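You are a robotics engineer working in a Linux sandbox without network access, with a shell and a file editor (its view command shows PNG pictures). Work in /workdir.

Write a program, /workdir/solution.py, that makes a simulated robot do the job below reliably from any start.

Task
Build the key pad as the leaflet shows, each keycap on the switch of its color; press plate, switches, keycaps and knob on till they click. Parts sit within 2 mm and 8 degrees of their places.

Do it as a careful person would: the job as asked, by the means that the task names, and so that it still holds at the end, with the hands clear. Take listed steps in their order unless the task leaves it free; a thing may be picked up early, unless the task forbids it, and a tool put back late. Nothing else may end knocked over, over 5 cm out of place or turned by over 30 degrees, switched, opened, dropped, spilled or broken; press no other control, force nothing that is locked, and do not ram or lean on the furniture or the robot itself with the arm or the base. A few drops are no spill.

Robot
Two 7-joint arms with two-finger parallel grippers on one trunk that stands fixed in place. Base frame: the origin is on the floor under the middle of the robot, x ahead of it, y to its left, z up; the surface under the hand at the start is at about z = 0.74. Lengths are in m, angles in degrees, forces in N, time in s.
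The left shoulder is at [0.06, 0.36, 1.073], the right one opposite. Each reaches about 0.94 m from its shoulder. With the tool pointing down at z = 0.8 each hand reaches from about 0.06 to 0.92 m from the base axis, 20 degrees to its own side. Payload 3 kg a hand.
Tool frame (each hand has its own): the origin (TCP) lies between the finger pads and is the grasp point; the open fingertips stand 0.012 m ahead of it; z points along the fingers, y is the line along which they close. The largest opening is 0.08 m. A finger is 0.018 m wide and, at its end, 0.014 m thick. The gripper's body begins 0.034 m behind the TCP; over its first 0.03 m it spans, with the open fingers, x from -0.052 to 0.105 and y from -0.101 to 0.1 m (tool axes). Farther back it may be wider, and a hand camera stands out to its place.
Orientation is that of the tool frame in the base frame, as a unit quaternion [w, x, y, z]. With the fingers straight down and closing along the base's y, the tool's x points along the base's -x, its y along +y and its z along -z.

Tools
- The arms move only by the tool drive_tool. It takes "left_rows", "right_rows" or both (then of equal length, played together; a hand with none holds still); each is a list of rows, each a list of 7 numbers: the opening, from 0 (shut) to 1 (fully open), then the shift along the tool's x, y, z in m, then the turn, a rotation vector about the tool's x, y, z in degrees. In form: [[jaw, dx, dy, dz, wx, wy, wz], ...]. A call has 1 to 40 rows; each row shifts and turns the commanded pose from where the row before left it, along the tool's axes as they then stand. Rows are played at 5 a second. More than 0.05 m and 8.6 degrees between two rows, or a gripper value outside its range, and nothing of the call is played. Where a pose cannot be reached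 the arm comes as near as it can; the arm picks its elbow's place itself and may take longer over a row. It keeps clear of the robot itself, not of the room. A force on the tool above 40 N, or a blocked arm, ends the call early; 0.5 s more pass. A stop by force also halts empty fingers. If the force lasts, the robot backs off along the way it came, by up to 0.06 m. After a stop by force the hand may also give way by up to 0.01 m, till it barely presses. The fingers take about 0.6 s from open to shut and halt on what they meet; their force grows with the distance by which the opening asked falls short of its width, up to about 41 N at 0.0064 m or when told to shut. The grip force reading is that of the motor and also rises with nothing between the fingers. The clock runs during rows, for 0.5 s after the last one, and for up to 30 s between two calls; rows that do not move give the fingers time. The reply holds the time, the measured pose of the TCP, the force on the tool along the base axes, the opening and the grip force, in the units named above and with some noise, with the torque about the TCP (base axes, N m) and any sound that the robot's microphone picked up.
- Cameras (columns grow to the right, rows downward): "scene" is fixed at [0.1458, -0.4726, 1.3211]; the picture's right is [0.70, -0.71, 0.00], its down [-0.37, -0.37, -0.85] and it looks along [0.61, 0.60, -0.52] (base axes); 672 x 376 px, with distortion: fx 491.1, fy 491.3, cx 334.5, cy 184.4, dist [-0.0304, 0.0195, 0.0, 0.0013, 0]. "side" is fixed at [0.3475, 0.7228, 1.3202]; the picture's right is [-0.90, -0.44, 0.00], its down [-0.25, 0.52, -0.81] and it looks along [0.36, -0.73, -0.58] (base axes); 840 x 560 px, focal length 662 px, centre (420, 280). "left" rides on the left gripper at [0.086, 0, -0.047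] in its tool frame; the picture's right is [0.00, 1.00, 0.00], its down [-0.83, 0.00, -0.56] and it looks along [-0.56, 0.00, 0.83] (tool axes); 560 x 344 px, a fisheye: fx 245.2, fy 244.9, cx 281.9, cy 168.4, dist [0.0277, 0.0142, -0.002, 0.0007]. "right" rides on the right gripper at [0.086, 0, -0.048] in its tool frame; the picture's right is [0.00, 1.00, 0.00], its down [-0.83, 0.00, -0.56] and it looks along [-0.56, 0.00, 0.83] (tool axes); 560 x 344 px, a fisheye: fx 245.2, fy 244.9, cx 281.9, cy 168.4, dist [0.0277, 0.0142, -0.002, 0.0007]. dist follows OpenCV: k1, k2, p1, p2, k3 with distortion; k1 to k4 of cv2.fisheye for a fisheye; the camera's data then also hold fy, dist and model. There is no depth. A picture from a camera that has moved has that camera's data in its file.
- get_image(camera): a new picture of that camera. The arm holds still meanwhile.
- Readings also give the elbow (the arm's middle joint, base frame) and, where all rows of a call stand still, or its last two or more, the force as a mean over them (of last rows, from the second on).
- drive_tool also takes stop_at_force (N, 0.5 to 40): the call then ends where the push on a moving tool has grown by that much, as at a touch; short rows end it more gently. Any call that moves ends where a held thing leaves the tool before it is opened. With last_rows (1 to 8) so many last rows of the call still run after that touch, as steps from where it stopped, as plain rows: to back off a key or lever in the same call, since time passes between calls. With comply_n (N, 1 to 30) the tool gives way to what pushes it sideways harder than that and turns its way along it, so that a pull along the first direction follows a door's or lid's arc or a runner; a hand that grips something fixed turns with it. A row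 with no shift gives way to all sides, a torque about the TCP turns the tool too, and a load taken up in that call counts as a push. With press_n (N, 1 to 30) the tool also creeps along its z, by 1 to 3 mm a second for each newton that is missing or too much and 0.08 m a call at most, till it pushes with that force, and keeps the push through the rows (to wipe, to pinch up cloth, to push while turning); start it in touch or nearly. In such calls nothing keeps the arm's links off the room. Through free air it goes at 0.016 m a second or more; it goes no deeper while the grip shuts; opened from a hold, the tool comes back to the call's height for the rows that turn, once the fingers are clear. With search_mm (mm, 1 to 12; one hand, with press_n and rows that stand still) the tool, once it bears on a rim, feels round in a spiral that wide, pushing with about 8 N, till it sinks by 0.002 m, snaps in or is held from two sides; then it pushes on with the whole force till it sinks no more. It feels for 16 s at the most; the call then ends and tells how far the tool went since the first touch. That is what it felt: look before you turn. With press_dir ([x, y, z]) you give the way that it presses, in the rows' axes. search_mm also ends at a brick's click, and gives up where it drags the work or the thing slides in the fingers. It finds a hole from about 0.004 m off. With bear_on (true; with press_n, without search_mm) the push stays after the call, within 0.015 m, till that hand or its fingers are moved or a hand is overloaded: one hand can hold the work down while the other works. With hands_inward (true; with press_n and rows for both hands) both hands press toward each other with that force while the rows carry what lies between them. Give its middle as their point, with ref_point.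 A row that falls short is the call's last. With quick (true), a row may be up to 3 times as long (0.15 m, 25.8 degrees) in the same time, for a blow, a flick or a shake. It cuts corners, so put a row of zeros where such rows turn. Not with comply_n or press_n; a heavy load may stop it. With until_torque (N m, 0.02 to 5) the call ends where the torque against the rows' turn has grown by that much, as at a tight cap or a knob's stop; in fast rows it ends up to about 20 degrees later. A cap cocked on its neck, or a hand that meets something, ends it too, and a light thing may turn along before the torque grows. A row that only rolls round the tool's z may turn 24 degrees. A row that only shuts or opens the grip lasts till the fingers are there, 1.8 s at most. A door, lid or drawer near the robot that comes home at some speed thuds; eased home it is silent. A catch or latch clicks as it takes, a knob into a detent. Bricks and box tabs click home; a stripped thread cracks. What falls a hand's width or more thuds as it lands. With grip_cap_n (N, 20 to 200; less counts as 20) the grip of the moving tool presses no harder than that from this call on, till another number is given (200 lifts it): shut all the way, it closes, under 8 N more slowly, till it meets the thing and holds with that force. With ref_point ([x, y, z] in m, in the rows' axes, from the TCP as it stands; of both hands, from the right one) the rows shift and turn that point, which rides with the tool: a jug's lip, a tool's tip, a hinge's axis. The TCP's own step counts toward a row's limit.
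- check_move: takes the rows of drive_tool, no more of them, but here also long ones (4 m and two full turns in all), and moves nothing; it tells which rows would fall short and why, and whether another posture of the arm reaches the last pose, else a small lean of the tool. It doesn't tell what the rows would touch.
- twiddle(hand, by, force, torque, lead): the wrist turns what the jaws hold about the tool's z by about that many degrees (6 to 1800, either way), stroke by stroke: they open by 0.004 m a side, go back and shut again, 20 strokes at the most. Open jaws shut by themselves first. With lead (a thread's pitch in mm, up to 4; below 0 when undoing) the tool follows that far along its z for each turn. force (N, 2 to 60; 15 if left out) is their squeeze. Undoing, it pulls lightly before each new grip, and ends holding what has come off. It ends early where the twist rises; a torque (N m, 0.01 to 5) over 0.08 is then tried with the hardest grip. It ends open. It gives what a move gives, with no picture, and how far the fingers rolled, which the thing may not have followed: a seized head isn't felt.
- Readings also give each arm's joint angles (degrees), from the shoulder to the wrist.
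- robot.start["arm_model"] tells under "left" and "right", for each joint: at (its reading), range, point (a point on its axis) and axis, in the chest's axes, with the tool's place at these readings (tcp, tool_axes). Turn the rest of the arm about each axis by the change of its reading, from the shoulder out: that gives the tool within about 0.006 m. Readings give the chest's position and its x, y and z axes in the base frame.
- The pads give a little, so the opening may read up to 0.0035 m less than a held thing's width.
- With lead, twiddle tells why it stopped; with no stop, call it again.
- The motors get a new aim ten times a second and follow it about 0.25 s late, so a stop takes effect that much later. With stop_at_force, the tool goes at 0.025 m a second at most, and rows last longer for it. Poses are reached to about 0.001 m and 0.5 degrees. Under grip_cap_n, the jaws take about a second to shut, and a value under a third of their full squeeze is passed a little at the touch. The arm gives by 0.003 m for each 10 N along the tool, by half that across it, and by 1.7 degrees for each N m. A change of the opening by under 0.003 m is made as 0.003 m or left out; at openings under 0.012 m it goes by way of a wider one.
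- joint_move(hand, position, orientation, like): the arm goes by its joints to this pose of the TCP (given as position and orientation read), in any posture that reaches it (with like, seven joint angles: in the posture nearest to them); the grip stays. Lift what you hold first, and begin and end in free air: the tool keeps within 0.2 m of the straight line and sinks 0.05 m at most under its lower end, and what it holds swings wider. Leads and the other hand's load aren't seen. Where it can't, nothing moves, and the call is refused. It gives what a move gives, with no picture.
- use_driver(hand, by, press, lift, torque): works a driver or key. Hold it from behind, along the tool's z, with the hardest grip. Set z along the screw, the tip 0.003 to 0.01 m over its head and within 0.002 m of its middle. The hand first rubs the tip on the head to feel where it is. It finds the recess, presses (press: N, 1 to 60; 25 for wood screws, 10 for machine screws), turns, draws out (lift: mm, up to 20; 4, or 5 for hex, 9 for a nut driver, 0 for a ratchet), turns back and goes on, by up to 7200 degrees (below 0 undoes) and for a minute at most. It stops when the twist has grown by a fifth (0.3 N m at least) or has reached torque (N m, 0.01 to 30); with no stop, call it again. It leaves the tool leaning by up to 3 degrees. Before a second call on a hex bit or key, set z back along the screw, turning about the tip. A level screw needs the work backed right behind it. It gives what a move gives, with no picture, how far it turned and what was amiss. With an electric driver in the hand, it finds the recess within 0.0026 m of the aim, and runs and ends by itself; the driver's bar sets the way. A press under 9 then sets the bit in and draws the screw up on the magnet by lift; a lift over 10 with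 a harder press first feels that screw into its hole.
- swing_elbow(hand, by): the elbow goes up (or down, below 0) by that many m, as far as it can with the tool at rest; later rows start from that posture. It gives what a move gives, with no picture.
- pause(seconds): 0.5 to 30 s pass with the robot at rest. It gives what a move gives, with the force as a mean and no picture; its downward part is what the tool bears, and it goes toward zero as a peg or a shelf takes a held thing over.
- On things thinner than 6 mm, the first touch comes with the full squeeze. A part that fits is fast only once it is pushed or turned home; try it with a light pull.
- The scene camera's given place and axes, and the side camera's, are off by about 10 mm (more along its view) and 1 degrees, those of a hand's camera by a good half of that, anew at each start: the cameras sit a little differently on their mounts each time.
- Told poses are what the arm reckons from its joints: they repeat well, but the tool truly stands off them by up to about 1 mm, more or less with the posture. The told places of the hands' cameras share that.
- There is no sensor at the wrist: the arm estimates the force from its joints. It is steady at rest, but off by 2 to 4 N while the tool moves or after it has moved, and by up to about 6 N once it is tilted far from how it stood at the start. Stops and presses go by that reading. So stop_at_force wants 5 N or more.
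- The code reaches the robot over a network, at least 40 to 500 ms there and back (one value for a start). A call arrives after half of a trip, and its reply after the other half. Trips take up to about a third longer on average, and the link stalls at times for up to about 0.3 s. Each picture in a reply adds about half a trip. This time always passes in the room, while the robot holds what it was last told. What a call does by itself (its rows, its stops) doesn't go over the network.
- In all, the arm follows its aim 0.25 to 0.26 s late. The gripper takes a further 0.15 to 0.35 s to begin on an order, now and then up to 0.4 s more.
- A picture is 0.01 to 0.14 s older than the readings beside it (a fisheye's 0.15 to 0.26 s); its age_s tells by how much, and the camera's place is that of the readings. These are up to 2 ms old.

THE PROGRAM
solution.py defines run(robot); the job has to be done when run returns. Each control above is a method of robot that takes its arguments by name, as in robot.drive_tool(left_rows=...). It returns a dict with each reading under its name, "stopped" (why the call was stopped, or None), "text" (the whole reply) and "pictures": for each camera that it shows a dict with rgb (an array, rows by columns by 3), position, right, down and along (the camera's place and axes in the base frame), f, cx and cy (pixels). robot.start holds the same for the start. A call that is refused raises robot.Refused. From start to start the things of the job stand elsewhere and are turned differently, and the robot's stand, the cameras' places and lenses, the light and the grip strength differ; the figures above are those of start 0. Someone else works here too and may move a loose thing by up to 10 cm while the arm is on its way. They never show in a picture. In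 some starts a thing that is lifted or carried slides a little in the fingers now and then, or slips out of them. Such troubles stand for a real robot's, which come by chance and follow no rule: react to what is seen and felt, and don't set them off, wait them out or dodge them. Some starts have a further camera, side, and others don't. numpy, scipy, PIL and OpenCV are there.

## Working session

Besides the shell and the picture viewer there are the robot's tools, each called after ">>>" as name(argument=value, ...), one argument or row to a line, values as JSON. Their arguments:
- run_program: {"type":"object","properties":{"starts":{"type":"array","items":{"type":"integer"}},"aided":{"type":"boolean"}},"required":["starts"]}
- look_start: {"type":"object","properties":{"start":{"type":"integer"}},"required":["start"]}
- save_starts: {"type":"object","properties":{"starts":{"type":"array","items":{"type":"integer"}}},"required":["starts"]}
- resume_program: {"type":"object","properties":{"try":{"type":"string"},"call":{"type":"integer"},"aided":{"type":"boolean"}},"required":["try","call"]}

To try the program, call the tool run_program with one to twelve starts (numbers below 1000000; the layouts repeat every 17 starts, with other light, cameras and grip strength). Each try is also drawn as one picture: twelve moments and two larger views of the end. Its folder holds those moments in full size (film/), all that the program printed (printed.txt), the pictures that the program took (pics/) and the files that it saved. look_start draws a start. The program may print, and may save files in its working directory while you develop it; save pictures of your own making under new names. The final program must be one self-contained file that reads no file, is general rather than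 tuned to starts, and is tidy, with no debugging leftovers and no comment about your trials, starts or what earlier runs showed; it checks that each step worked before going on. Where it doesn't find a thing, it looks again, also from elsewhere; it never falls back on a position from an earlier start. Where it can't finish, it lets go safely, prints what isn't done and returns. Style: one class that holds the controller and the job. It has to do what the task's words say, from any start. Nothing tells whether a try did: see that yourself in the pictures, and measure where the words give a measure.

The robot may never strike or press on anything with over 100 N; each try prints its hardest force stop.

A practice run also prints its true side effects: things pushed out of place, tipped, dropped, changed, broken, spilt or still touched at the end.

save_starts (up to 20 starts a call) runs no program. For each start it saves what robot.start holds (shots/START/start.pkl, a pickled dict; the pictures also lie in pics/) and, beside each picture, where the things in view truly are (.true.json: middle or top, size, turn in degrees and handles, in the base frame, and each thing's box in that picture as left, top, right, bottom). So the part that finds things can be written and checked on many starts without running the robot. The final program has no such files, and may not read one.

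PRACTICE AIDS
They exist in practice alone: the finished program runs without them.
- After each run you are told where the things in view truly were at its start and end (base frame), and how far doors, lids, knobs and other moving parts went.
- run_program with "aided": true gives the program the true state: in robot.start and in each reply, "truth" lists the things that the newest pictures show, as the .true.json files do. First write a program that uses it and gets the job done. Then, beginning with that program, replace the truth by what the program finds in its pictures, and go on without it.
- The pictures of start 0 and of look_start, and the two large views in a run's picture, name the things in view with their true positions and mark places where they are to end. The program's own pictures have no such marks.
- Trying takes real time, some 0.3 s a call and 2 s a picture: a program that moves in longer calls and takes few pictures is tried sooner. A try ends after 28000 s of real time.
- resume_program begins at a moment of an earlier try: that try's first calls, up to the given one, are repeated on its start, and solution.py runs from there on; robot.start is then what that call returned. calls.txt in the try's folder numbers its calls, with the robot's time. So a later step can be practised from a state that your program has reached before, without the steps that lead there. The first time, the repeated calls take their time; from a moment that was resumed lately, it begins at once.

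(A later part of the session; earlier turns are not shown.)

```bash
cd /workdir; ls; wc -l src/*; cat mk.sh; cat src/a_geom.py
```

```text
__pycache__
dev
mk.sh
pics
runs
shots
solution.py
src
start0
v
  465 src/a_geom.py
   91 src/b_search.py
  120 src/c_parts.py
  160 src/d_space.py
  146 src/e_move.py
  215 src/f_look.py
  374 src/g_grasp.py
   75 src/h_job.py
    6 src/z_run.py
 1652 total
#!/bin/bash
# mk.sh [dev files]: builds solution.py from src (+ dev files)
cd /workdir; if [ $# -gt 0 ]; then cat src/[a-y]_*.py dev/logged.py "$@" > solution.py; else cat src/[a-z]_*.py > solution.py; fi; python3 -m py_compile solution.py && wc -l solution.py
"""Builds the key pad: circuit board, plate, six switches, six keycaps and the knob.

Lengths are in metres; angles are in degrees unless they are parts of a rotation vector.
A body's frame has z up and its origin in the middle of its underside; for the board and
the plate it lies in the top face, with x toward the knob.
"""
from copy import copy
from itertools import product
from types import SimpleNamespace as Record

import cv2
import numpy as np
from scipy.signal import fftconvolve
from scipy.spatial.transform import Rotation

MM = 1e-3
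UP = np.array([0.0, 0.0, 1.0])
TOOL_DOWN = np.diag([-1.0, 1.0, -1.0])

# The kit.
KEYS = np.array([[x, y, 0] for y in (15, -15) for x in (-39, -13, 13)]) * MM
SHAFT = np.array([46, 0, 0]) * MM
POSTS = np.array([[x, y, 0] for x in (-59, 59) for y in (-22, 22)]) * MM
# Stacked tapers: (width at the foot, width at the top, z of the foot, z of the top), in mm.
TAPERS = {"switch": [(15.6, 15.6, 5.0, 6.0), (14.8, 12.4, 6.0, 11.0)],
          "keycap": [(18.0, 18.0, 0.0, 5.0), (18.0, 14.5, 5.0, 9.9)]}
# The switch's black housing and its white stem, likewise.
HOUSING, STEM = (12.6, 13.8, 0.0, 5.0), (4.4, 4.4, 11.0, 15.0)
HEART = {"switch": 8 * MM, "keycap": 5 * MM, "knob": 8.2 * MM}
# The colours: lowest hue, highest hue, least saturation.
HUES = {"red": (-25, 11, 0.22), "orange": (11, 35, 0.31), "yellow": (35, 75, 0.31), "green": (100, 165, 0.28),
        "blue": (200, 248, 0.18), "purple": (248, 315, 0.14)}
# In mm: the base's length, width, height and fillet; the width and height of the brass on its posts,
# bare and with the board on; the knob's top radius, height and side radius; a tray's size.
BASE_SHAPE = (146.0, 73.9, 14.5, 5.7)
FLANGE, COLLAR = (11.3, 17.8), (8.0, 20.0)
KNOB_SHAPE = (10.3, 16.0, 10.4)
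TRAY_SHAPE = (209.2, 179.2, 9.2)
TABLE = 0.74
LEAFLET_LEAN = np.radians(30)

# Where to look for things: the middle of the table, the span round it and the step.
ROOM = (np.array([0.68, 0, TABLE]), (0.36, 0.6), 3 * MM)
LEVELS = {"leaflet": 0, "base": 0, "board": 15 * MM, "plate": 19 * MM}

# For each kind of part, in mm: its width between the fingers; the z of its widest place; how far
# beyond that the fingertips may go when it is to be fitted; the z of its seat over the base's
# underside; how high over the seat it is clear of it; and how high over it it has found its way in.
FITS = {kind: Record(width=width * MM, waist=waist * MM, depths=np.array(depths) * MM, seat=seat * MM,
                     clear=clear * MM, caught=caught * MM)
        for kind, width, waist, depths, seat, clear, caught in (
            ("board", 58, -1, (3.6, 2.6, 1.6, -0.7), 20, 15, 1.7),
            ("plate", 58, -1.5, (4.5, 3.5, 2.5, -0.5), 25, 11, 3.2),
            ("switch", 15.6, 5.5, (-1.3,), 20, 7.5, 2.9),
            ("keycap", 18, 3.5, (1.4,), 31.6, 7, 2.6),
            ("knob", 20.8, 8, (2.0, 0.0, -3.0), 29, 14.5, 11.0))}

# The robot: fingertips beyond the TCP, widest opening, longest span from shoulder to wrist.
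TIP = 12.3 * MM
OPENING = 0.08
PINCH = 16 * MM
SQUEEZE = 4.5 * MM
STRETCH = 0.702
LEANS = (-22, 42)
ROLL = 12
PARK = np.array([0.56, 0.52, 1.08])
# The most steps that are spent on one part.
PATIENCE = 30


# ---------------------------------------------------------------------------- geometry

def rot(axis, degrees):
    return Rotation.from_euler(axis, degrees, degrees=True).as_matrix()


def turn(vector):
    return Rotation.from_rotvec(vector).as_matrix()


def turn_of(matrix):
    return Rotation.from_matrix(matrix).as_rotvec()


def yaw_of(matrix):
    return heading(matrix[:, 0])


def heading(way):
    return np.degrees(np.arctan2(way[1], way[0]))


def tilt_of(matrix):
    return np.degrees(np.arccos(np.clip(matrix[2, 2], -1, 1)))


def wrap(degrees, period=360):
    return (degrees + period / 2) % period - period / 2


def norm(v):
    return np.linalg.norm(v, axis=-1)


def unit(v):
    return v / (norm(v)[..., None] + 1e-12)


def body(kind, p, R=np.eye(3), colour=None):
    """A thing with a pose. Its load is what is fixed to it, given in its frame."""
    return Record(kind=kind, p=np.array(p, float), R=np.array(R, float), colour=colour, score=0.0, edges=0, load=[],
                  name=f"{colour} {kind}" if colour else kind)


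def placed(thing, frame):
    """A copy of a body that is given in a frame, in the axes that the frame is given in."""
    return body(thing.kind, frame.p + frame.R @ thing.p, frame.R @ thing.R, thing.colour)


def relative(thing, frame):
    """A copy of a body, given in a frame."""
    return body(thing.kind, (thing.p - frame.p) @ frame.R, frame.R.T @ thing.R, thing.colour)


def raised(pose, height):
    return body(pose.kind, pose.p + height * UP, pose.R, pose.colour)


def with_load(thing):
    return [thing] + [placed(part, thing) for part in thing.load]


def slab(x, y, z0, z1, at=(0, 0)):
    return (at[0] - x, at[1] - y, z0), (at[0] + x, at[1] + y, z1)


# The boxes (mm) that a body fills.
BULK = {"table": [slab(1500, 1500, -100, 0)],
        "tray": [slab(104.6, 89.6, 0, 4)] + [slab(2.3, 89.6, 0, 9.2, (s * 102.3, 0)) for s in (-1, 1)]
                + [slab(104.6, 2.3, 0, 9.2, (0, s * 87.3)) for s in (-1, 1)],
        "ribs": [slab(22.5, 3, 0, 13, at) for at in product((-48, 48), (-50, -29.5, 29.5, 50))],
        "base": [slab(73, 37, 0, 14.5)] + [slab(3, 3, 14.5, 29, post / MM) for post in POSTS],
        "board": [slab(66, 29, -2, 0), slab(7, 7, 0, 7, SHAFT / MM), slab(3, 3, 7, 21, SHAFT / MM)],
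        "plate": [slab(66, 29, -3, 0)],
        "switch": [slab(7.8, 7.8, 0, 11), slab(2.2, 2.2, 11, 15)],
        "keycap": [slab(9, 9, 0, 9.9)],
        "knob": [slab(10.2, 10.2, 0, 16.5)]}


def box(frame, low, high):
    """A box given by two corners (mm) in a frame: its middle, its axes and its half sizes."""
    low, high = np.array(low) * MM, np.array(high) * MM
    return frame.p + frame.R @ ((low + high) / 2), frame.R, np.abs(high - low) / 2


def boxes_of(*things):
    boxes = []
    for thing in things:
        if thing.kind == "leaflet":
            sheet = body("sheet", thing.p, thing.R @ turn([-LEAFLET_LEAN, 0, 0]))
            boxes += [box(sheet, (-215, -4, 0), (215, 10, 300)), box(sheet, (-215, 0, 0), (215, 110, 200))]
        else:
            boxes += [box(thing, *corners) for corners in BULK[thing.kind]]
    return boxes


def stack(boxes):
    return tuple(np.array(column) for column in zip(*boxes))


def hidden(eye, points, boxes):
    """Which points the boxes hide from the eye; a box that is only grazed hides nothing."""
    if not boxes:
        return np.zeros(len(points), bool)
    middles, R, half = stack(boxes)
    half = half - 0.5 * MM
    start, way = ((eye - middles)[:, None] @ R), (points - eye) @ R + 1e-12
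    a, b = (-half[:, None] - start) / way, (half[:, None] - start) / way
    enter, leave = np.minimum(a, b).max(2), np.maximum(a, b).min(2)
    return ((enter < leave) & (enter < 1 - MM / norm(points - eye)) & (leave > 0)).any(0)


def blinds(tool, opening):
    """The boxes of the gripper that stand in its camera's view."""
    g = opening / 2 / MM
    return [box(tool, *slab(33, 102, -100, -33))] + [
        box(tool, (-w, s * (g + a), z0), (w, s * (g + b), z1)) for s in (-1, 1)
        for w, a, b, z0, z1 in ((10.5, 0, 15.5, -8.5, 13.5), (12.5, 5.5, 32, -40, -6))]


# ---------------------------------------------------------------------------- cameras

def make_view(picture):
    """A picture with its camera; 'light' is the picture in linear brightness."""
    u, _, vt = np.linalg.svd(np.array([picture["right"], picture["down"], picture["along"]], float).T)
    rgb = np.asarray(picture["rgb"], np.float32) / 255
    view = Record(told_p=np.array(picture["position"], float), told_R=u @ vt, rgb=rgb,
                  f=np.array([picture["f"], picture.get("fy", picture["f"])]),
                  c=np.array([picture["cx"], picture["cy"]]),
                  k=np.array(picture.get("dist", np.zeros(5)), float),
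                  fisheye=picture.get("model") == "fisheye",
                  light=cv2.GaussianBlur(rgb ** 2.2, (0, 0), 0.6), blocks=[], features={})
    set_mount(view, np.zeros(6))
    return view


def set_mount(view, mount):
    """Corrects the camera's told place by a shift and a turn in its own axes."""
    view.p = view.told_p + view.told_R @ mount[:3]
    view.R = view.told_R @ turn(mount[3:])


def project(view, points):
    q = (np.asarray(points) - view.p) @ view.R
    k = view.k
    if view.fisheye:
        r = np.hypot(q[..., 0], q[..., 1]) + 1e-12
        t = np.arctan2(r, q[..., 2])
        s = t * t
        flat = q[..., :2] * (t * (1 + s * (k[0] + s * (k[1] + s * (k[2] + s * k[3])))) / r)[..., None]
    else:
        depth = np.maximum(q[..., 2], 1e-3)
        x, y = np.clip(q[..., 0] / depth, -2, 2), np.clip(q[..., 1] / depth, -2, 2)
        s = x * x + y * y
        g = np.maximum(1 + s * (k[0] + s * (k[1] + s * k[4])), 0.8)
        flat = np.stack([x * g + 2 * k[2] * x * y + k[3] * (s + 2 * x * x),
                         y * g + k[2] * (s + 2 * y * y) + 2 * k[3] * x * y], -1)
    return flat * view.f + view.c


def in_picture(view, uv, margin=4):
    rows, cols = view.rgb.shape[:2]
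    ok = (uv[..., 0] > margin) & (uv[..., 0] < cols - margin) & (uv[..., 1] > margin) & (uv[..., 1] < rows - margin)
    if view.fisheye:
        ok &= norm((uv - view.c) / view.f) < 1.12 - margin / view.f[0]
    return ok


def sample(image, uv):
    """The image's values at an array of pixel positions, rows by columns by 2."""
    return cv2.remap(image, uv.astype(np.float32), None, cv2.INTER_CUBIC, borderMode=cv2.BORDER_REPLICATE)


# ---------------------------------------------------------------------------- fitting edges

def square(middle, width, depth, z, count, share=0.7):
    """Points along the sides of a level rectangle (mm), with their outward normals."""
    points, normals = [], []
    for n, a, b in (((1, 0), width, depth), ((-1, 0), width, depth), ((0, 1), depth, width), ((0, -1), depth, width)):
        along = np.linspace(-share, share, count)[:, None] * b / 2 * np.array([-n[1], n[0], 0])
        points.append(middle + (along + np.array([n[0] * a / 2, n[1] * a / 2, z])) * MM)
        normals.append(np.tile([n[0], n[1], 0.0], (count, 1)))
    return np.vstack(points), np.vstack(normals)


def ring(middle, radius, z, count):
    a = np.arange(count) * 2 * np.pi / count
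    normals = np.c_[np.cos(a), np.sin(a), 0 * a]
    return middle + (radius * normals + z * UP) * MM, normals


def join(pieces):
    return tuple(np.concatenate(column) for column in zip(*pieces))


def level_edges(points, normals, keep=slice(None)):
    """Level edges as (points, tangents, the way out of the body)."""
    return points[keep], np.cross(UP, normals)[keep], normals[keep]


def taper_corners(foot, top, z0, z1):
    signs = np.array([[1, -1], [1, 1], [-1, 1], [-1, -1]]) / 2
    return np.r_[np.c_[signs * foot, [z0] * 4], np.c_[signs * top, [z1] * 4]] * MM


def taper_outline(eye, corners, count=7):
    """The edges of a square taper that lie on its outline as seen from the eye."""
    low, high = corners[:4], corners[4:]
    sides = unit(np.cross(np.roll(low, -1, 0) - low, high - low))
    edges = []
    for i in range(4):
        j = (i + 1) % 4
        edges += [(low[i], low[j], sides[i], -UP), (high[i], high[j], sides[i], UP),
                  (low[j], high[j], sides[i], sides[j])]
    pieces = [(np.zeros((0, 3)),) * 3]
    for a, b, n1, n2 in edges:
        if (n1 @ (eye - a) > 0) != (n2 @ (eye - a) > 0) and norm(b - a) > 2.5 * MM:
            steps = np.linspace(0.15, 0.85, count) if norm(b - a) > 9 * MM else np.linspace(0.3, 0.7, 3)
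            points = a + steps[:, None] * (b - a)
            pieces.append((points, np.tile(unit(b - a), (len(steps), 1)), np.tile(n1 + n2, (len(steps), 1))))
    return join(pieces)


def edges_of(thing, view):
    """The edges of a body that a view shows well, by cue: {cue: (points, tangents, ways out)}."""
    eye = (view.p - thing.p) @ thing.R

    def away(points, normals):
        return ((eye - points) * normals).sum(1) < 0

    if thing.kind == "plate":
        filled = [part.p for part in thing.load if part.kind != "board"]
        holes = [square(middle, size, size, 0, 4, 0.6) for middle, size in zip([*KEYS, SHAFT], [14.3] * 6 + [14.7])
                 if all(norm((middle - p)[:2]) > 5 * MM for p in filled)]
        points, normals = join([square(0 * UP, 132, 58, 0, 20, 0.9)] + [(p, -n) for p, n in holes])
        return {"any": level_edges(points, normals, away(points, normals))}
    if thing.kind == "board":
        middles = KEYS * [0.996, 0.994, 0] - [0.15 * MM, 0, 0]
        return {"line": level_edges(*join([square(k, 11.93, 11.93, 0.4, 4, 0.6) for k in middles]))}
    if thing.kind == "base":
        length, width, height, fillet = BASE_SHAPE
        brass, level = COLLAR if thing.load else FLANGE
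        points, normals = square(0 * UP, length - 2 * fillet, width - 2 * fillet, height - fillet, 24, 0.85)
        beyond = away(points, normals)
        graze = np.cross(np.cross(UP, normals), points - eye)
        points = points + unit(graze) * np.sign((graze * normals).sum(1))[:, None] * fillet * MM
        rings, out = join([ring(post, brass / 2, level, 20) for post in POSTS])
        behind = (unit((rings - eye) * [1, 1, 0]) * out).sum(1) > 0.6
        return {"dark": level_edges(points, normals, beyond),
                "brass": level_edges(rings, out, ~behind)}
    if thing.kind == "tray":
        points, normals = square(0 * UP, *TRAY_SHAPE, 24, 0.88)
        return {"grey": level_edges(points, normals, away(points, normals))}
    if thing.kind == "leaflet":
        points, normals = square(np.array([0, 148.5, 0]) * MM, 420, 297, 0, 40, 0.96)
        sheet = turn([np.pi / 2 - LEAFLET_LEAN, 0, 0]).T
        return {"grey": tuple(column @ sheet for column in level_edges(points, normals, points[:, 1] < 0.1))}
    if thing.kind == "knob":
        radius, height, side = KNOB_SHAPE
        rim = level_edges(*ring(0 * UP, radius, height if eye[2] > HEART["knob"] else 0.5, 40))
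        pieces, reach = [tuple(column[away(rim[0], rim[2])] for column in rim)], np.hypot(*eye[:2])
        if reach > 2 * side * MM:
            for sign in (-1, 1):
                a = np.arctan2(eye[1], eye[0]) + sign * np.arccos(side * MM / reach)
                out = np.tile([np.cos(a), np.sin(a), 0], (6, 1))
                pieces.append(((out * side + np.outer(np.linspace(4, 14, 6), UP)) * MM, np.tile(UP, (6, 1)), out))
        return {"any": join(pieces)}
    tapers = [taper_corners(*taper) for taper in TAPERS[thing.kind]]
    hulls = [cv2.convexHull(project(view, corners @ thing.R.T + thing.p).astype(np.float32)) for corners in tapers]
    pieces, frame = [], body("frame", 0 * UP)
    for corners, other in zip(tapers, hulls[::-1]):
        edges = taper_outline(eye, corners)
        uv = project(view, edges[0] @ thing.R.T + thing.p)
        keep = np.array([cv2.pointPolygonTest(other, (float(u), float(v)), True) < 0.1 for u, v in uv], bool)
        if thing.kind == "switch":
            keep &= ~hidden(eye, edges[0], [box(frame, *slab(3.7, 3.7, 10, 16.5)), box(frame, *slab(7.6, 7.6, -1, 5))])
        pieces.append(tuple(column[keep] for column in edges))
    return {"colour": join(pieces)}


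def painted(view, colour):
    """The saturation of those pixels that have the hue of a colour."""
    if colour not in view.features:
        hue, vivid, value = cv2.split(cv2.cvtColor(cv2.GaussianBlur(view.rgb, (0, 0), 0.7), cv2.COLOR_RGB2HSV))
        low, high, _ = HUES[colour]
        view.features[colour] = ((hue - low) % 360 < high - low) * np.maximum(vivid - 0.012 / (value + 1e-3), 0)
    return view.features[colour]


def inner_colour(thing, view):
    """The colour that a switch or keycap has in a view, as a unit vector."""
    z = TAPERS[thing.kind][-1][3]
    points = np.vstack([ring(0 * UP, 5, z, 12)[0], ring(0 * UP, 6, z - 4, 12)[0]])
    uv = project(view, points @ thing.R.T + thing.p)[None]
    weights = np.maximum(sample(painted(view, thing.colour), uv)[0], 0.01) ** 2
    return unit(weights @ unit(np.maximum(sample(view.light, uv)[0], 1e-5)))


def find_edges(view, uv, normals, cue, reach, colour=None):
    """Searches along each normal for the edge; gives its offset (px) and how clear it is (0 to 1)."""
    steps = np.arange(-reach - 2.5, reach + 2.51, 0.25)
    across = np.c_[-normals[:, 1], normals[:, 0]][:, None]
    line = uv[:, None] + steps[None, :, None] * normals[:, None]
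    light = np.maximum(sum(sample(view.light, line + o * across) for o in (-0.9, 0, 0.9)) / 3, 0)
    if cue == "colour" and reach <= 2:
        value = np.einsum("nsc,nc->ns", light, unit(light[:, 2:9].mean(1) - light[:, -9:-2].mean(1)))
    elif cue in ("colour", "brass"):
        light = np.sqrt(light)
        colour = unit(np.sqrt([1.0, 0.45, 0.06] if cue == "brass" else colour))
        outside = unit(light[:, -5:].mean(1) + 0.05)
        apart = colour - outside * (outside @ colour)[:, None]
        value = np.einsum("nsc,nc->ns", light, apart / np.maximum(norm(apart), 0.15)[:, None])
    elif cue == "grey":
        value = light[..., 0] - light[..., 1] * (light[:, -5:, 0].sum(1) / (light[:, -5:, 1].sum(1) + 1e-6))[:, None]
        if reach > 2:
            value *= light[..., 1].mean(1, keepdims=True) / (light[..., 1] + 0.01)
    else:
        value = light.mean(2)
    if cue == "line":
        strength = value[:, 10:-10] - (value[:, :-20] + value[:, 20:]) / 2
    else:
        strength = (value[:, :-8] - value[:, 8:])[:, 6:-6]
        strength = {"dark": -strength, "any": np.abs(strength)}.get(cue, strength)
    offsets, rows = steps[10:-10], np.arange(len(uv))
    best = np.clip((strength * (1 - 0.4 * (offsets / reach) ** 2)).argmax(1), 1, len(offsets) - 2)
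    for _ in range(3):
        best = np.clip(best + (strength[rows, best + 1] > strength[rows, best]).astype(int)
                       - (strength[rows, best - 1] > strength[rows, best]), 1, len(offsets) - 2)
    a, b, c = (strength[rows, best + d] for d in (-1, 0, 1))
    shift = np.clip(0.5 * (a - c) / np.minimum(a - 2 * b + c, -1e-9), -1, 1)
    level = light.mean(2)[rows, best + 10]
    clear = np.clip(b / ({"any": 0.12, "grey": 0.1, "colour": 0.2, "brass": 0.2}.get(cue, 0.3) * level + 0.003) - 0.15, 0, 1)
    return offsets[best] + 0.25 * shift, clear * (b >= np.maximum(a, c))


def observe(thing, view, reach, others=()):
    """Matches the edges of a body and of what lies on it in a view: (points of the body, normals, pixels, weights)."""
    pieces = [(np.zeros((0, 3)), np.zeros((0, 2)), np.zeros((0, 2)), np.zeros(0))]
    parts = with_load(thing)
    for part in [thing] + [part for part in parts[1:] if part.kind in TAPERS or thing.kind == "base"]:
        blocks = view.blocks + boxes_of(*(other for other in [*parts, *others] if other is not part))
        for cue, (points, tangents, ways) in edges_of(part, view).items():
            world = points @ part.R.T + part.p
            uv = project(view, world)
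            keep = in_picture(view, uv) & ~hidden(view.p, world, blocks)
            if not keep.any():
                continue
            world, uv = world[keep], uv[keep]
            tangents = project(view, world + tangents[keep] @ part.R.T * 1e-4) - uv
            normals = unit(np.c_[tangents[:, 1], -tangents[:, 0]])
            normals *= np.sign(((project(view, world + ways[keep] @ part.R.T * 1e-4) - uv) * normals).sum(1))[:, None]
            colour = inner_colour(part, view) if cue == "colour" else None
            offsets, clear = find_edges(view, uv, normals, cue, reach, colour)
            pieces.append(((world - thing.p) @ thing.R, normals, uv + offsets[:, None] * normals, clear))
    return join(pieces)


def fit(things, views, slack, others=(), reaches=(5, 3, 2, 1.5), mount=None):
    """Moves bodies until their edges lie on those in the views.

    slack says how far the first poses may be off: x, y, z in mm, then degrees about these
    axes. The others may hide edges. A mount that is given is refined along with the poses.
    Each body gets a score: the share of its visible edges that were found where they belong.
    """
    own = np.r_[np.array(slack[:3]) * MM, np.radians(slack[3:])]
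    sigma = np.r_[np.tile(own, len(things)), np.r_[[8 * MM] * 3, [0.015] * 3] * (mount is not None)] + 1e-7
    total = np.r_[np.zeros(6 * len(things)), np.zeros(6) if mount is None else mount]
    for reach in reaches:
        matches = [(i, view, observe(thing, view, reach, others)) for i, thing in enumerate(things) for view in views]
        for _ in range(4):
            hessian, slope = np.diag(sigma ** -2), total / sigma ** 2
            found, seen = np.zeros(len(things)), np.zeros(len(things))
            for i, view, (points, normals, pixels, clear) in matches:
                arms = points @ things[i].R.T
                world = arms + things[i].p
                uv, *near = project(view, world + 1e-5 * np.eye(4, 3, -1)[:, None])
                error = ((uv - pixels) * normals).sum(1)
                pull = ((near - uv) * normals).sum(2).T * 1e5
                rows = np.zeros((len(error), len(total)))
                rows[:, 6 * i:6 * i + 6] = np.c_[pull, np.cross(arms, pull)]
                rows[:, -6:] = -np.c_[pull @ view.told_R, np.cross(world - view.p, pull) @ view.R]
                weight = clear / (1 + (error / (0.3 * reach)) ** 2) / (0.35 * reach) ** 2
                hessian += rows.T @ (rows * weight[:, None])
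                slope += rows.T @ (weight * error)
                found[i] += ((np.abs(error) < 0.8) & (clear > 0.2)).sum()
                seen[i] += len(error)
            step = -sigma * np.linalg.solve(hessian * np.outer(sigma, sigma), slope * sigma)
            total += step
            for i, (thing, change) in enumerate(zip(things, step[:-6].reshape(-1, 6))):
                thing.p, thing.R = thing.p + change[:3], turn(change[3:]) @ thing.R
                thing.score, thing.edges = found[i] / max(seen[i], 8), int(found[i])
            if mount is not None:
                mount[:] = total[-6:]
                for view in views:
                    set_mount(view, mount)
```

```bash
cd /workdir; cat src/b_search.py src/c_parts.py
```

```text
# ---------------------------------------------------------------------------- searching the table

def feature(view, name):
    """A picture of one quality, on a scale on which steps compare across lighting."""
    if name not in view.features:
        red, green, blue = np.log(cv2.GaussianBlur(view.light, (0, 0), 0.8) + 0.01).transpose(2, 0, 1)
        shade = np.log(view.light.mean(2) + 0.01)
        view.features.update(shade=shade, greenish=green - red, warm=cv2.dilate(red - blue, np.ones((3, 3))),
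                             vivid=np.ptp([red, green, blue], axis=0),
                             lines=cv2.dilate(shade, np.ones((3, 3))))
    return view.features[name]


def on_leaflet(points):
    """Points of the pad (mm) where the leaflet's view from above shows them, in the leaflet's frame."""
    across, up = 100 + 0.92 * points[:, 0] / MM, 46 + 0.92 * points[:, 1] / MM
    return np.c_[across, up * np.sin(LEAFLET_LEAN), up * np.cos(LEAFLET_LEAN)] * MM


def probes_of(kind):
    """What marks a body: a list of (feature, step, points where it is higher, points where it is lower)."""
    def border(width, depth, count, gap, z=0):
        points, normals = square(0 * UP, width, depth, z, count, 0.75)
        return points - normals * gap * MM, points + normals * gap * MM

    if kind == "plate":
        holes = np.vstack([KEYS, SHAFT])
        return [("shade", 0.7, np.vstack([holes + [13 * MM, 0, 0], holes - [13 * MM, 0, 0]]), np.vstack([holes, holes])),
                ("shade", 0.3, *border(132, 58, 3, 5))]
    if kind == "board":
        lines, ways = join([square(key, 12, 12, 0, 1, 0) for key in KEYS])
        encoder, out = square(SHAFT, 8, 8, 6, 1, 0)
        return [("lines", 0.6, lines, lines + ways * 7 * MM), ("lines", 0.6, lines, lines - ways * 6 * MM),
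                ("lines", 0.6, encoder, encoder * [1, 1, 0] + out * [12 * MM, 15 * MM, 0])]
    if kind == "base":
        beside = np.vstack([POSTS * [0.7, 1, 1], POSTS * [1, 0, 1]]) + 14 * MM * UP
        return [("shade", 0.6, *border(146, 74, 4, 6, 12)[::-1]),
                ("warm", 0.7, np.tile(POSTS, (2, 1)) + 18 * MM * UP, beside)]
    if kind == "tray":
        return [("greenish", 0.15, *border(*TRAY_SHAPE[:2], 6, 7, 8)[::-1])]
    frame = border(140, 68, 3, 0)[0]
    return [("shade", 0.7, on_leaflet(border(140, 68, 3, 9)[1]), on_leaflet(frame)),
            ("vivid", 0.6, on_leaflet(KEYS), on_leaflet(KEYS * [0, 1, 0] + [36 * MM, 0, 0])),
            ("vivid", 0.6, on_leaflet(KEYS), on_leaflet(KEYS * [1, 0, 0]))]


def search(kind, view, middle, span, cell, count=1):
    """The best matches of a level body whose origin lies within 'span' of a point, at its height."""
    probes = probes_of(kind)
    pad = int(max(norm(points).max() for probe in probes for points in probe[2:]) / cell) + 2
    nx, ny = (2 * np.array(span) / cell).astype(int) + 1
    corner = np.array(middle) - [*span, 0]
    grid = np.dstack([*np.meshgrid(np.arange(-pad, nx + pad), np.arange(-pad, ny + pad), indexing="ij"),
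                      np.zeros((nx + 2 * pad, ny + 2 * pad))]) * cell + corner
    maps = {}

    def shifted(name, point):
        level = round(point[2] / (2 * MM))
        if (name, level) not in maps:
            uv = project(view, grid + level * 2 * MM * UP)
            maps[name, level] = np.where(in_picture(view, uv), sample(feature(view, name), uv), np.nan)
        i, j = np.round(point[:2] / cell).astype(int) + pad
        return maps[name, level][i:i + nx, j:j + ny]

    best, yaws = np.full((nx, ny), -1.0), np.zeros((nx, ny))
    for yaw in range(0, 180 if kind in ("base", "tray") else 360, 4):
        R, score = rot("z", yaw), 1.0
        for name, step, highs, lows in probes:
            total = sum(np.fmax(np.tanh((shifted(name, a) - shifted(name, b)) / step), -0.2)
                        for a, b in zip(highs @ R.T, lows @ R.T))
            score = score * np.maximum(total / len(highs), 0)
        yaws[score > best], best = yaw, np.maximum(best, score)
    found = []
    for _ in range(count):
        i, j = np.unravel_index(cv2.GaussianBlur(best, (0, 0), 0.8).argmax(), best.shape)
        found.append(body(kind, corner + [i * cell, j * cell, 0], rot("z", yaws[i, j])))
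        found[-1].score = best[i, j] ** (1 / len(probes))
        cv2.circle(best, (int(j), int(i)), int((0.12 if kind == "tray" else 0.04) / cell), 0, -1)
    return found


def colours_on(leaflet, view):
    """The colours of the keys in the leaflet's view from above, or None if they aren't plain to see."""
    colours = []
    for key in KEYS:
        uv = project(view, on_leaflet(ring(key, 3, 0, 8)[0]) @ leaflet.R.T + leaflet.p)
        shares = {colour: np.median(sample(painted(view, colour), uv[None])) for colour in HUES}
        colours += [colour for colour in HUES if shares[colour] > 0.2 and in_picture(view, uv).all()]
    return colours if sorted(colours) == sorted(HUES) else None


# ---------------------------------------------------------------------------- small parts

def heart(part):
    return part.p + part.R[:, 2] * HEART[part.kind]


def lay_out(view, middle, span, cell, others):
    """The pixels that show a level square round a point, and which of its cells are in sight."""
    steps = np.arange(-round(span / cell), round(span / cell) + 1) * cell
    grid = middle + np.dstack([*np.meshgrid(steps, steps), np.zeros((len(steps),) * 2)])
    uv, few = project(view, grid), grid[::3, ::3]
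    behind = hidden(view.p, few.reshape(-1, 3), view.blocks + boxes_of(*others)).reshape(few.shape[:2])
    sight = in_picture(view, uv) & ~behind.repeat(3, 0).repeat(3, 1)[:len(steps), :len(steps)]
    return uv, sight & (grid[..., 2] < view.p[2] - 0.45 * norm(grid - view.p))


def evidence(view, colour, uv, close=False):
    """What speaks for a part: its colour (-1 to 1); for the knob, edges with twice their angle as the phase.

    In a close look the colour is judged by how the middle stands out from its surroundings.
    """
    if colour:
        vivid, least, weight = sample(painted(view, colour), uv), HUES[colour][2], 1
        if close:
            rim = norm(np.dstack(np.indices(vivid.shape)) / len(vivid) - 0.5)
            inside, outside = np.percentile(vivid[rim < 0.13], 65), np.percentile(vivid[abs(rim - 0.3) < 0.05], 65)
            least, weight = min(least + 0.03, (inside + outside) / 2), np.clip((inside - outside) / 0.15, 0, 1)
        return np.clip((vivid - least) * 24, -1, 1) * weight
    gy, gx = np.gradient(sample(feature(view, "shade"), uv))
    tensor = cv2.GaussianBlur(np.dstack([gx * gx - gy * gy, 2 * gx * gy, gx * gx + gy * gy]), (0, 0), 0.7)
    plain = np.clip(-np.max([evidence(view, name, uv) for name in HUES], 0), 0, 1)
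    return (tensor[..., 0] + 1j * tensor[..., 1]) / (tensor[..., 2] + 0.04 ** 2) * cv2.erode(plain, np.ones((3, 3)))


def correlate(image, kernel):
    return fftconvolve(image, kernel[::-1, ::-1].conj(), "same").real


def spots(colour, layouts, cell, count):
    """Where the views agree on a patch of a colour, or on the knob's top: a list of (cell, strength)."""
    steps = np.arange(-round(13 * MM / cell), round(13 * MM / cell) + 1) * cell / MM
    offsets = steps + 1j * steps[:, None]
    kernel = np.exp(-(np.abs(offsets) / 7.5) ** 3 if colour
                    else 2j * np.angle(offsets) - (np.abs(offsets) - KNOB_SHAPE[0]) ** 2)
    kernel /= np.abs(kernel).sum()
    total = sum(correlate(evidence(view, colour, uv) * sight, kernel) for view, uv, sight in layouts)
    seen = sum(correlate(sight * 1.0, np.abs(kernel)) for _, _, sight in layouts)
    score = (total + seen * bool(colour)) / (1 + bool(colour)) / np.maximum(seen, 1.7)
    found = []
    for _ in range(count):
        row, column = np.unravel_index(score.argmax(), score.shape)
        if score[row, column] > 0.3:
            found.append((np.array([column, row]) - len(score) // 2, score[row, column]))
        cv2.circle(score, (int(column), int(row)), int(13 * MM / cell), 0, -1)
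    return found


def sketch(part, view, shadow, size):
    """How a part shows in the evidence; shadow maps points to the cells of a square of that size."""
    if part.kind == "knob":
        image = np.zeros((size, size), complex)
        points, tangents, _ = edges_of(part, view)["any"]
        a, b = (shadow(q @ part.R.T + part.p) for q in (points, points + tangents * MM))
        columns, rows = np.clip(np.round(a).astype(int), 0, size - 1).T
        image[rows, columns] = -np.exp(2j * np.arctan2(*(b - a).T[::-1])) * 10
        return image
    image, height = np.zeros((size, size), np.uint8), (view.p - part.p) @ part.R[:, 2] / MM
    layers = [(taper, 255) for taper in TAPERS[part.kind]] + [(HOUSING, 0), (STEM, 0)] * (part.kind == "switch")
    for taper, paint in sorted(layers, key=lambda layer: -max(layer[0][2] - height, height - layer[0][3])):
        corners = shadow(taper_corners(*taper - np.array([0.6, 0.6, 0, 0])) @ part.R.T + part.p)
        cv2.fillConvexPoly(image, cv2.convexHull(np.round(corners * 16).astype(np.int32)), paint, cv2.LINE_8, 4)
    return image / 255


def attitudes(tilts):
    """The ways a square part can lie at some tilts."""
    return [rot("z", yaw) @ rot("y", tilt) for tilt in tilts for yaw in range(0, 360 if tilt % 180 else 90, 15)]


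def identify(colour, spot, views, others):
    """The part of a colour (the knob, if None) that best explains the views round a spot."""
    cell, half = 0.6 * MM, 50
    looks = []
    for view in views:
        uv, sight = lay_out(view, spot, half * cell, cell, others)
        if sight[half - 15:half + 16, half - 15:half + 16].mean() > 0.6:
            looks.append((view, evidence(view, colour, uv, True) * sight))
    looks = sorted(looks, key=lambda look: norm(look[0].p - spot))[:4]
    if len(looks) < 2:
        return None
    shifts = np.array(list(product(range(-6, 7), range(-6, 7), range(-6, 7, 2)))) * MM

    def shadow(view, points):
        rays = points - view.p
        return (view.p + rays * ((spot[2] - view.p[2]) / rays[:, 2:]) - spot)[:, :2] / cell + half

    def place(kind, R):
        part, total = body(kind, spot - R[:, 2] * HEART[kind], R, colour), 0
        for view, image in looks:
            kernel = sketch(part, view, lambda points: shadow(view, points) - 20, 61)
            total = total + sample(correlate(image, kernel), shadow(view, spot + shifts)[None])[0]
        part.p, part.match = part.p + shifts[total.argmax()], total.max()
        return part

    def refine(part):
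        fit([part], [view for view, _ in looks], (2, 2, 2, 10, 10, 10), others, (4, 3, 2, 1.5))
        sketches = [sketch(part, view, lambda points: shadow(view, points), 2 * half + 1) for view, _ in looks]
        part.match = sum((image * drawn.conj()).real.sum() for (_, image), drawn in zip(looks, sketches))
        part.cover = part.match / sum(np.abs(drawn).sum() for drawn in sketches)
        return part

    kinds, tried = ("switch", "keycap") if colour else ("knob",), []
    for tilts in ((0, 180), (30, 65, 100, 135)) if colour else ((0,), (90,)):
        for kind in kinds:
            placings = sorted((place(kind, R) for R in attitudes(tilts)), key=lambda part: -part.match)
            tried += [refine(next(part for part in placings if abs(tilt_of(part.R) - tilt) < 1)) for tilt in tilts]
    most = max(part.match for part in tried)
    return max(tried, key=lambda part: part.match / max(most, 1) + 0.5 * part.score + 0.06 * (tilt_of(part.R) < 20))
```

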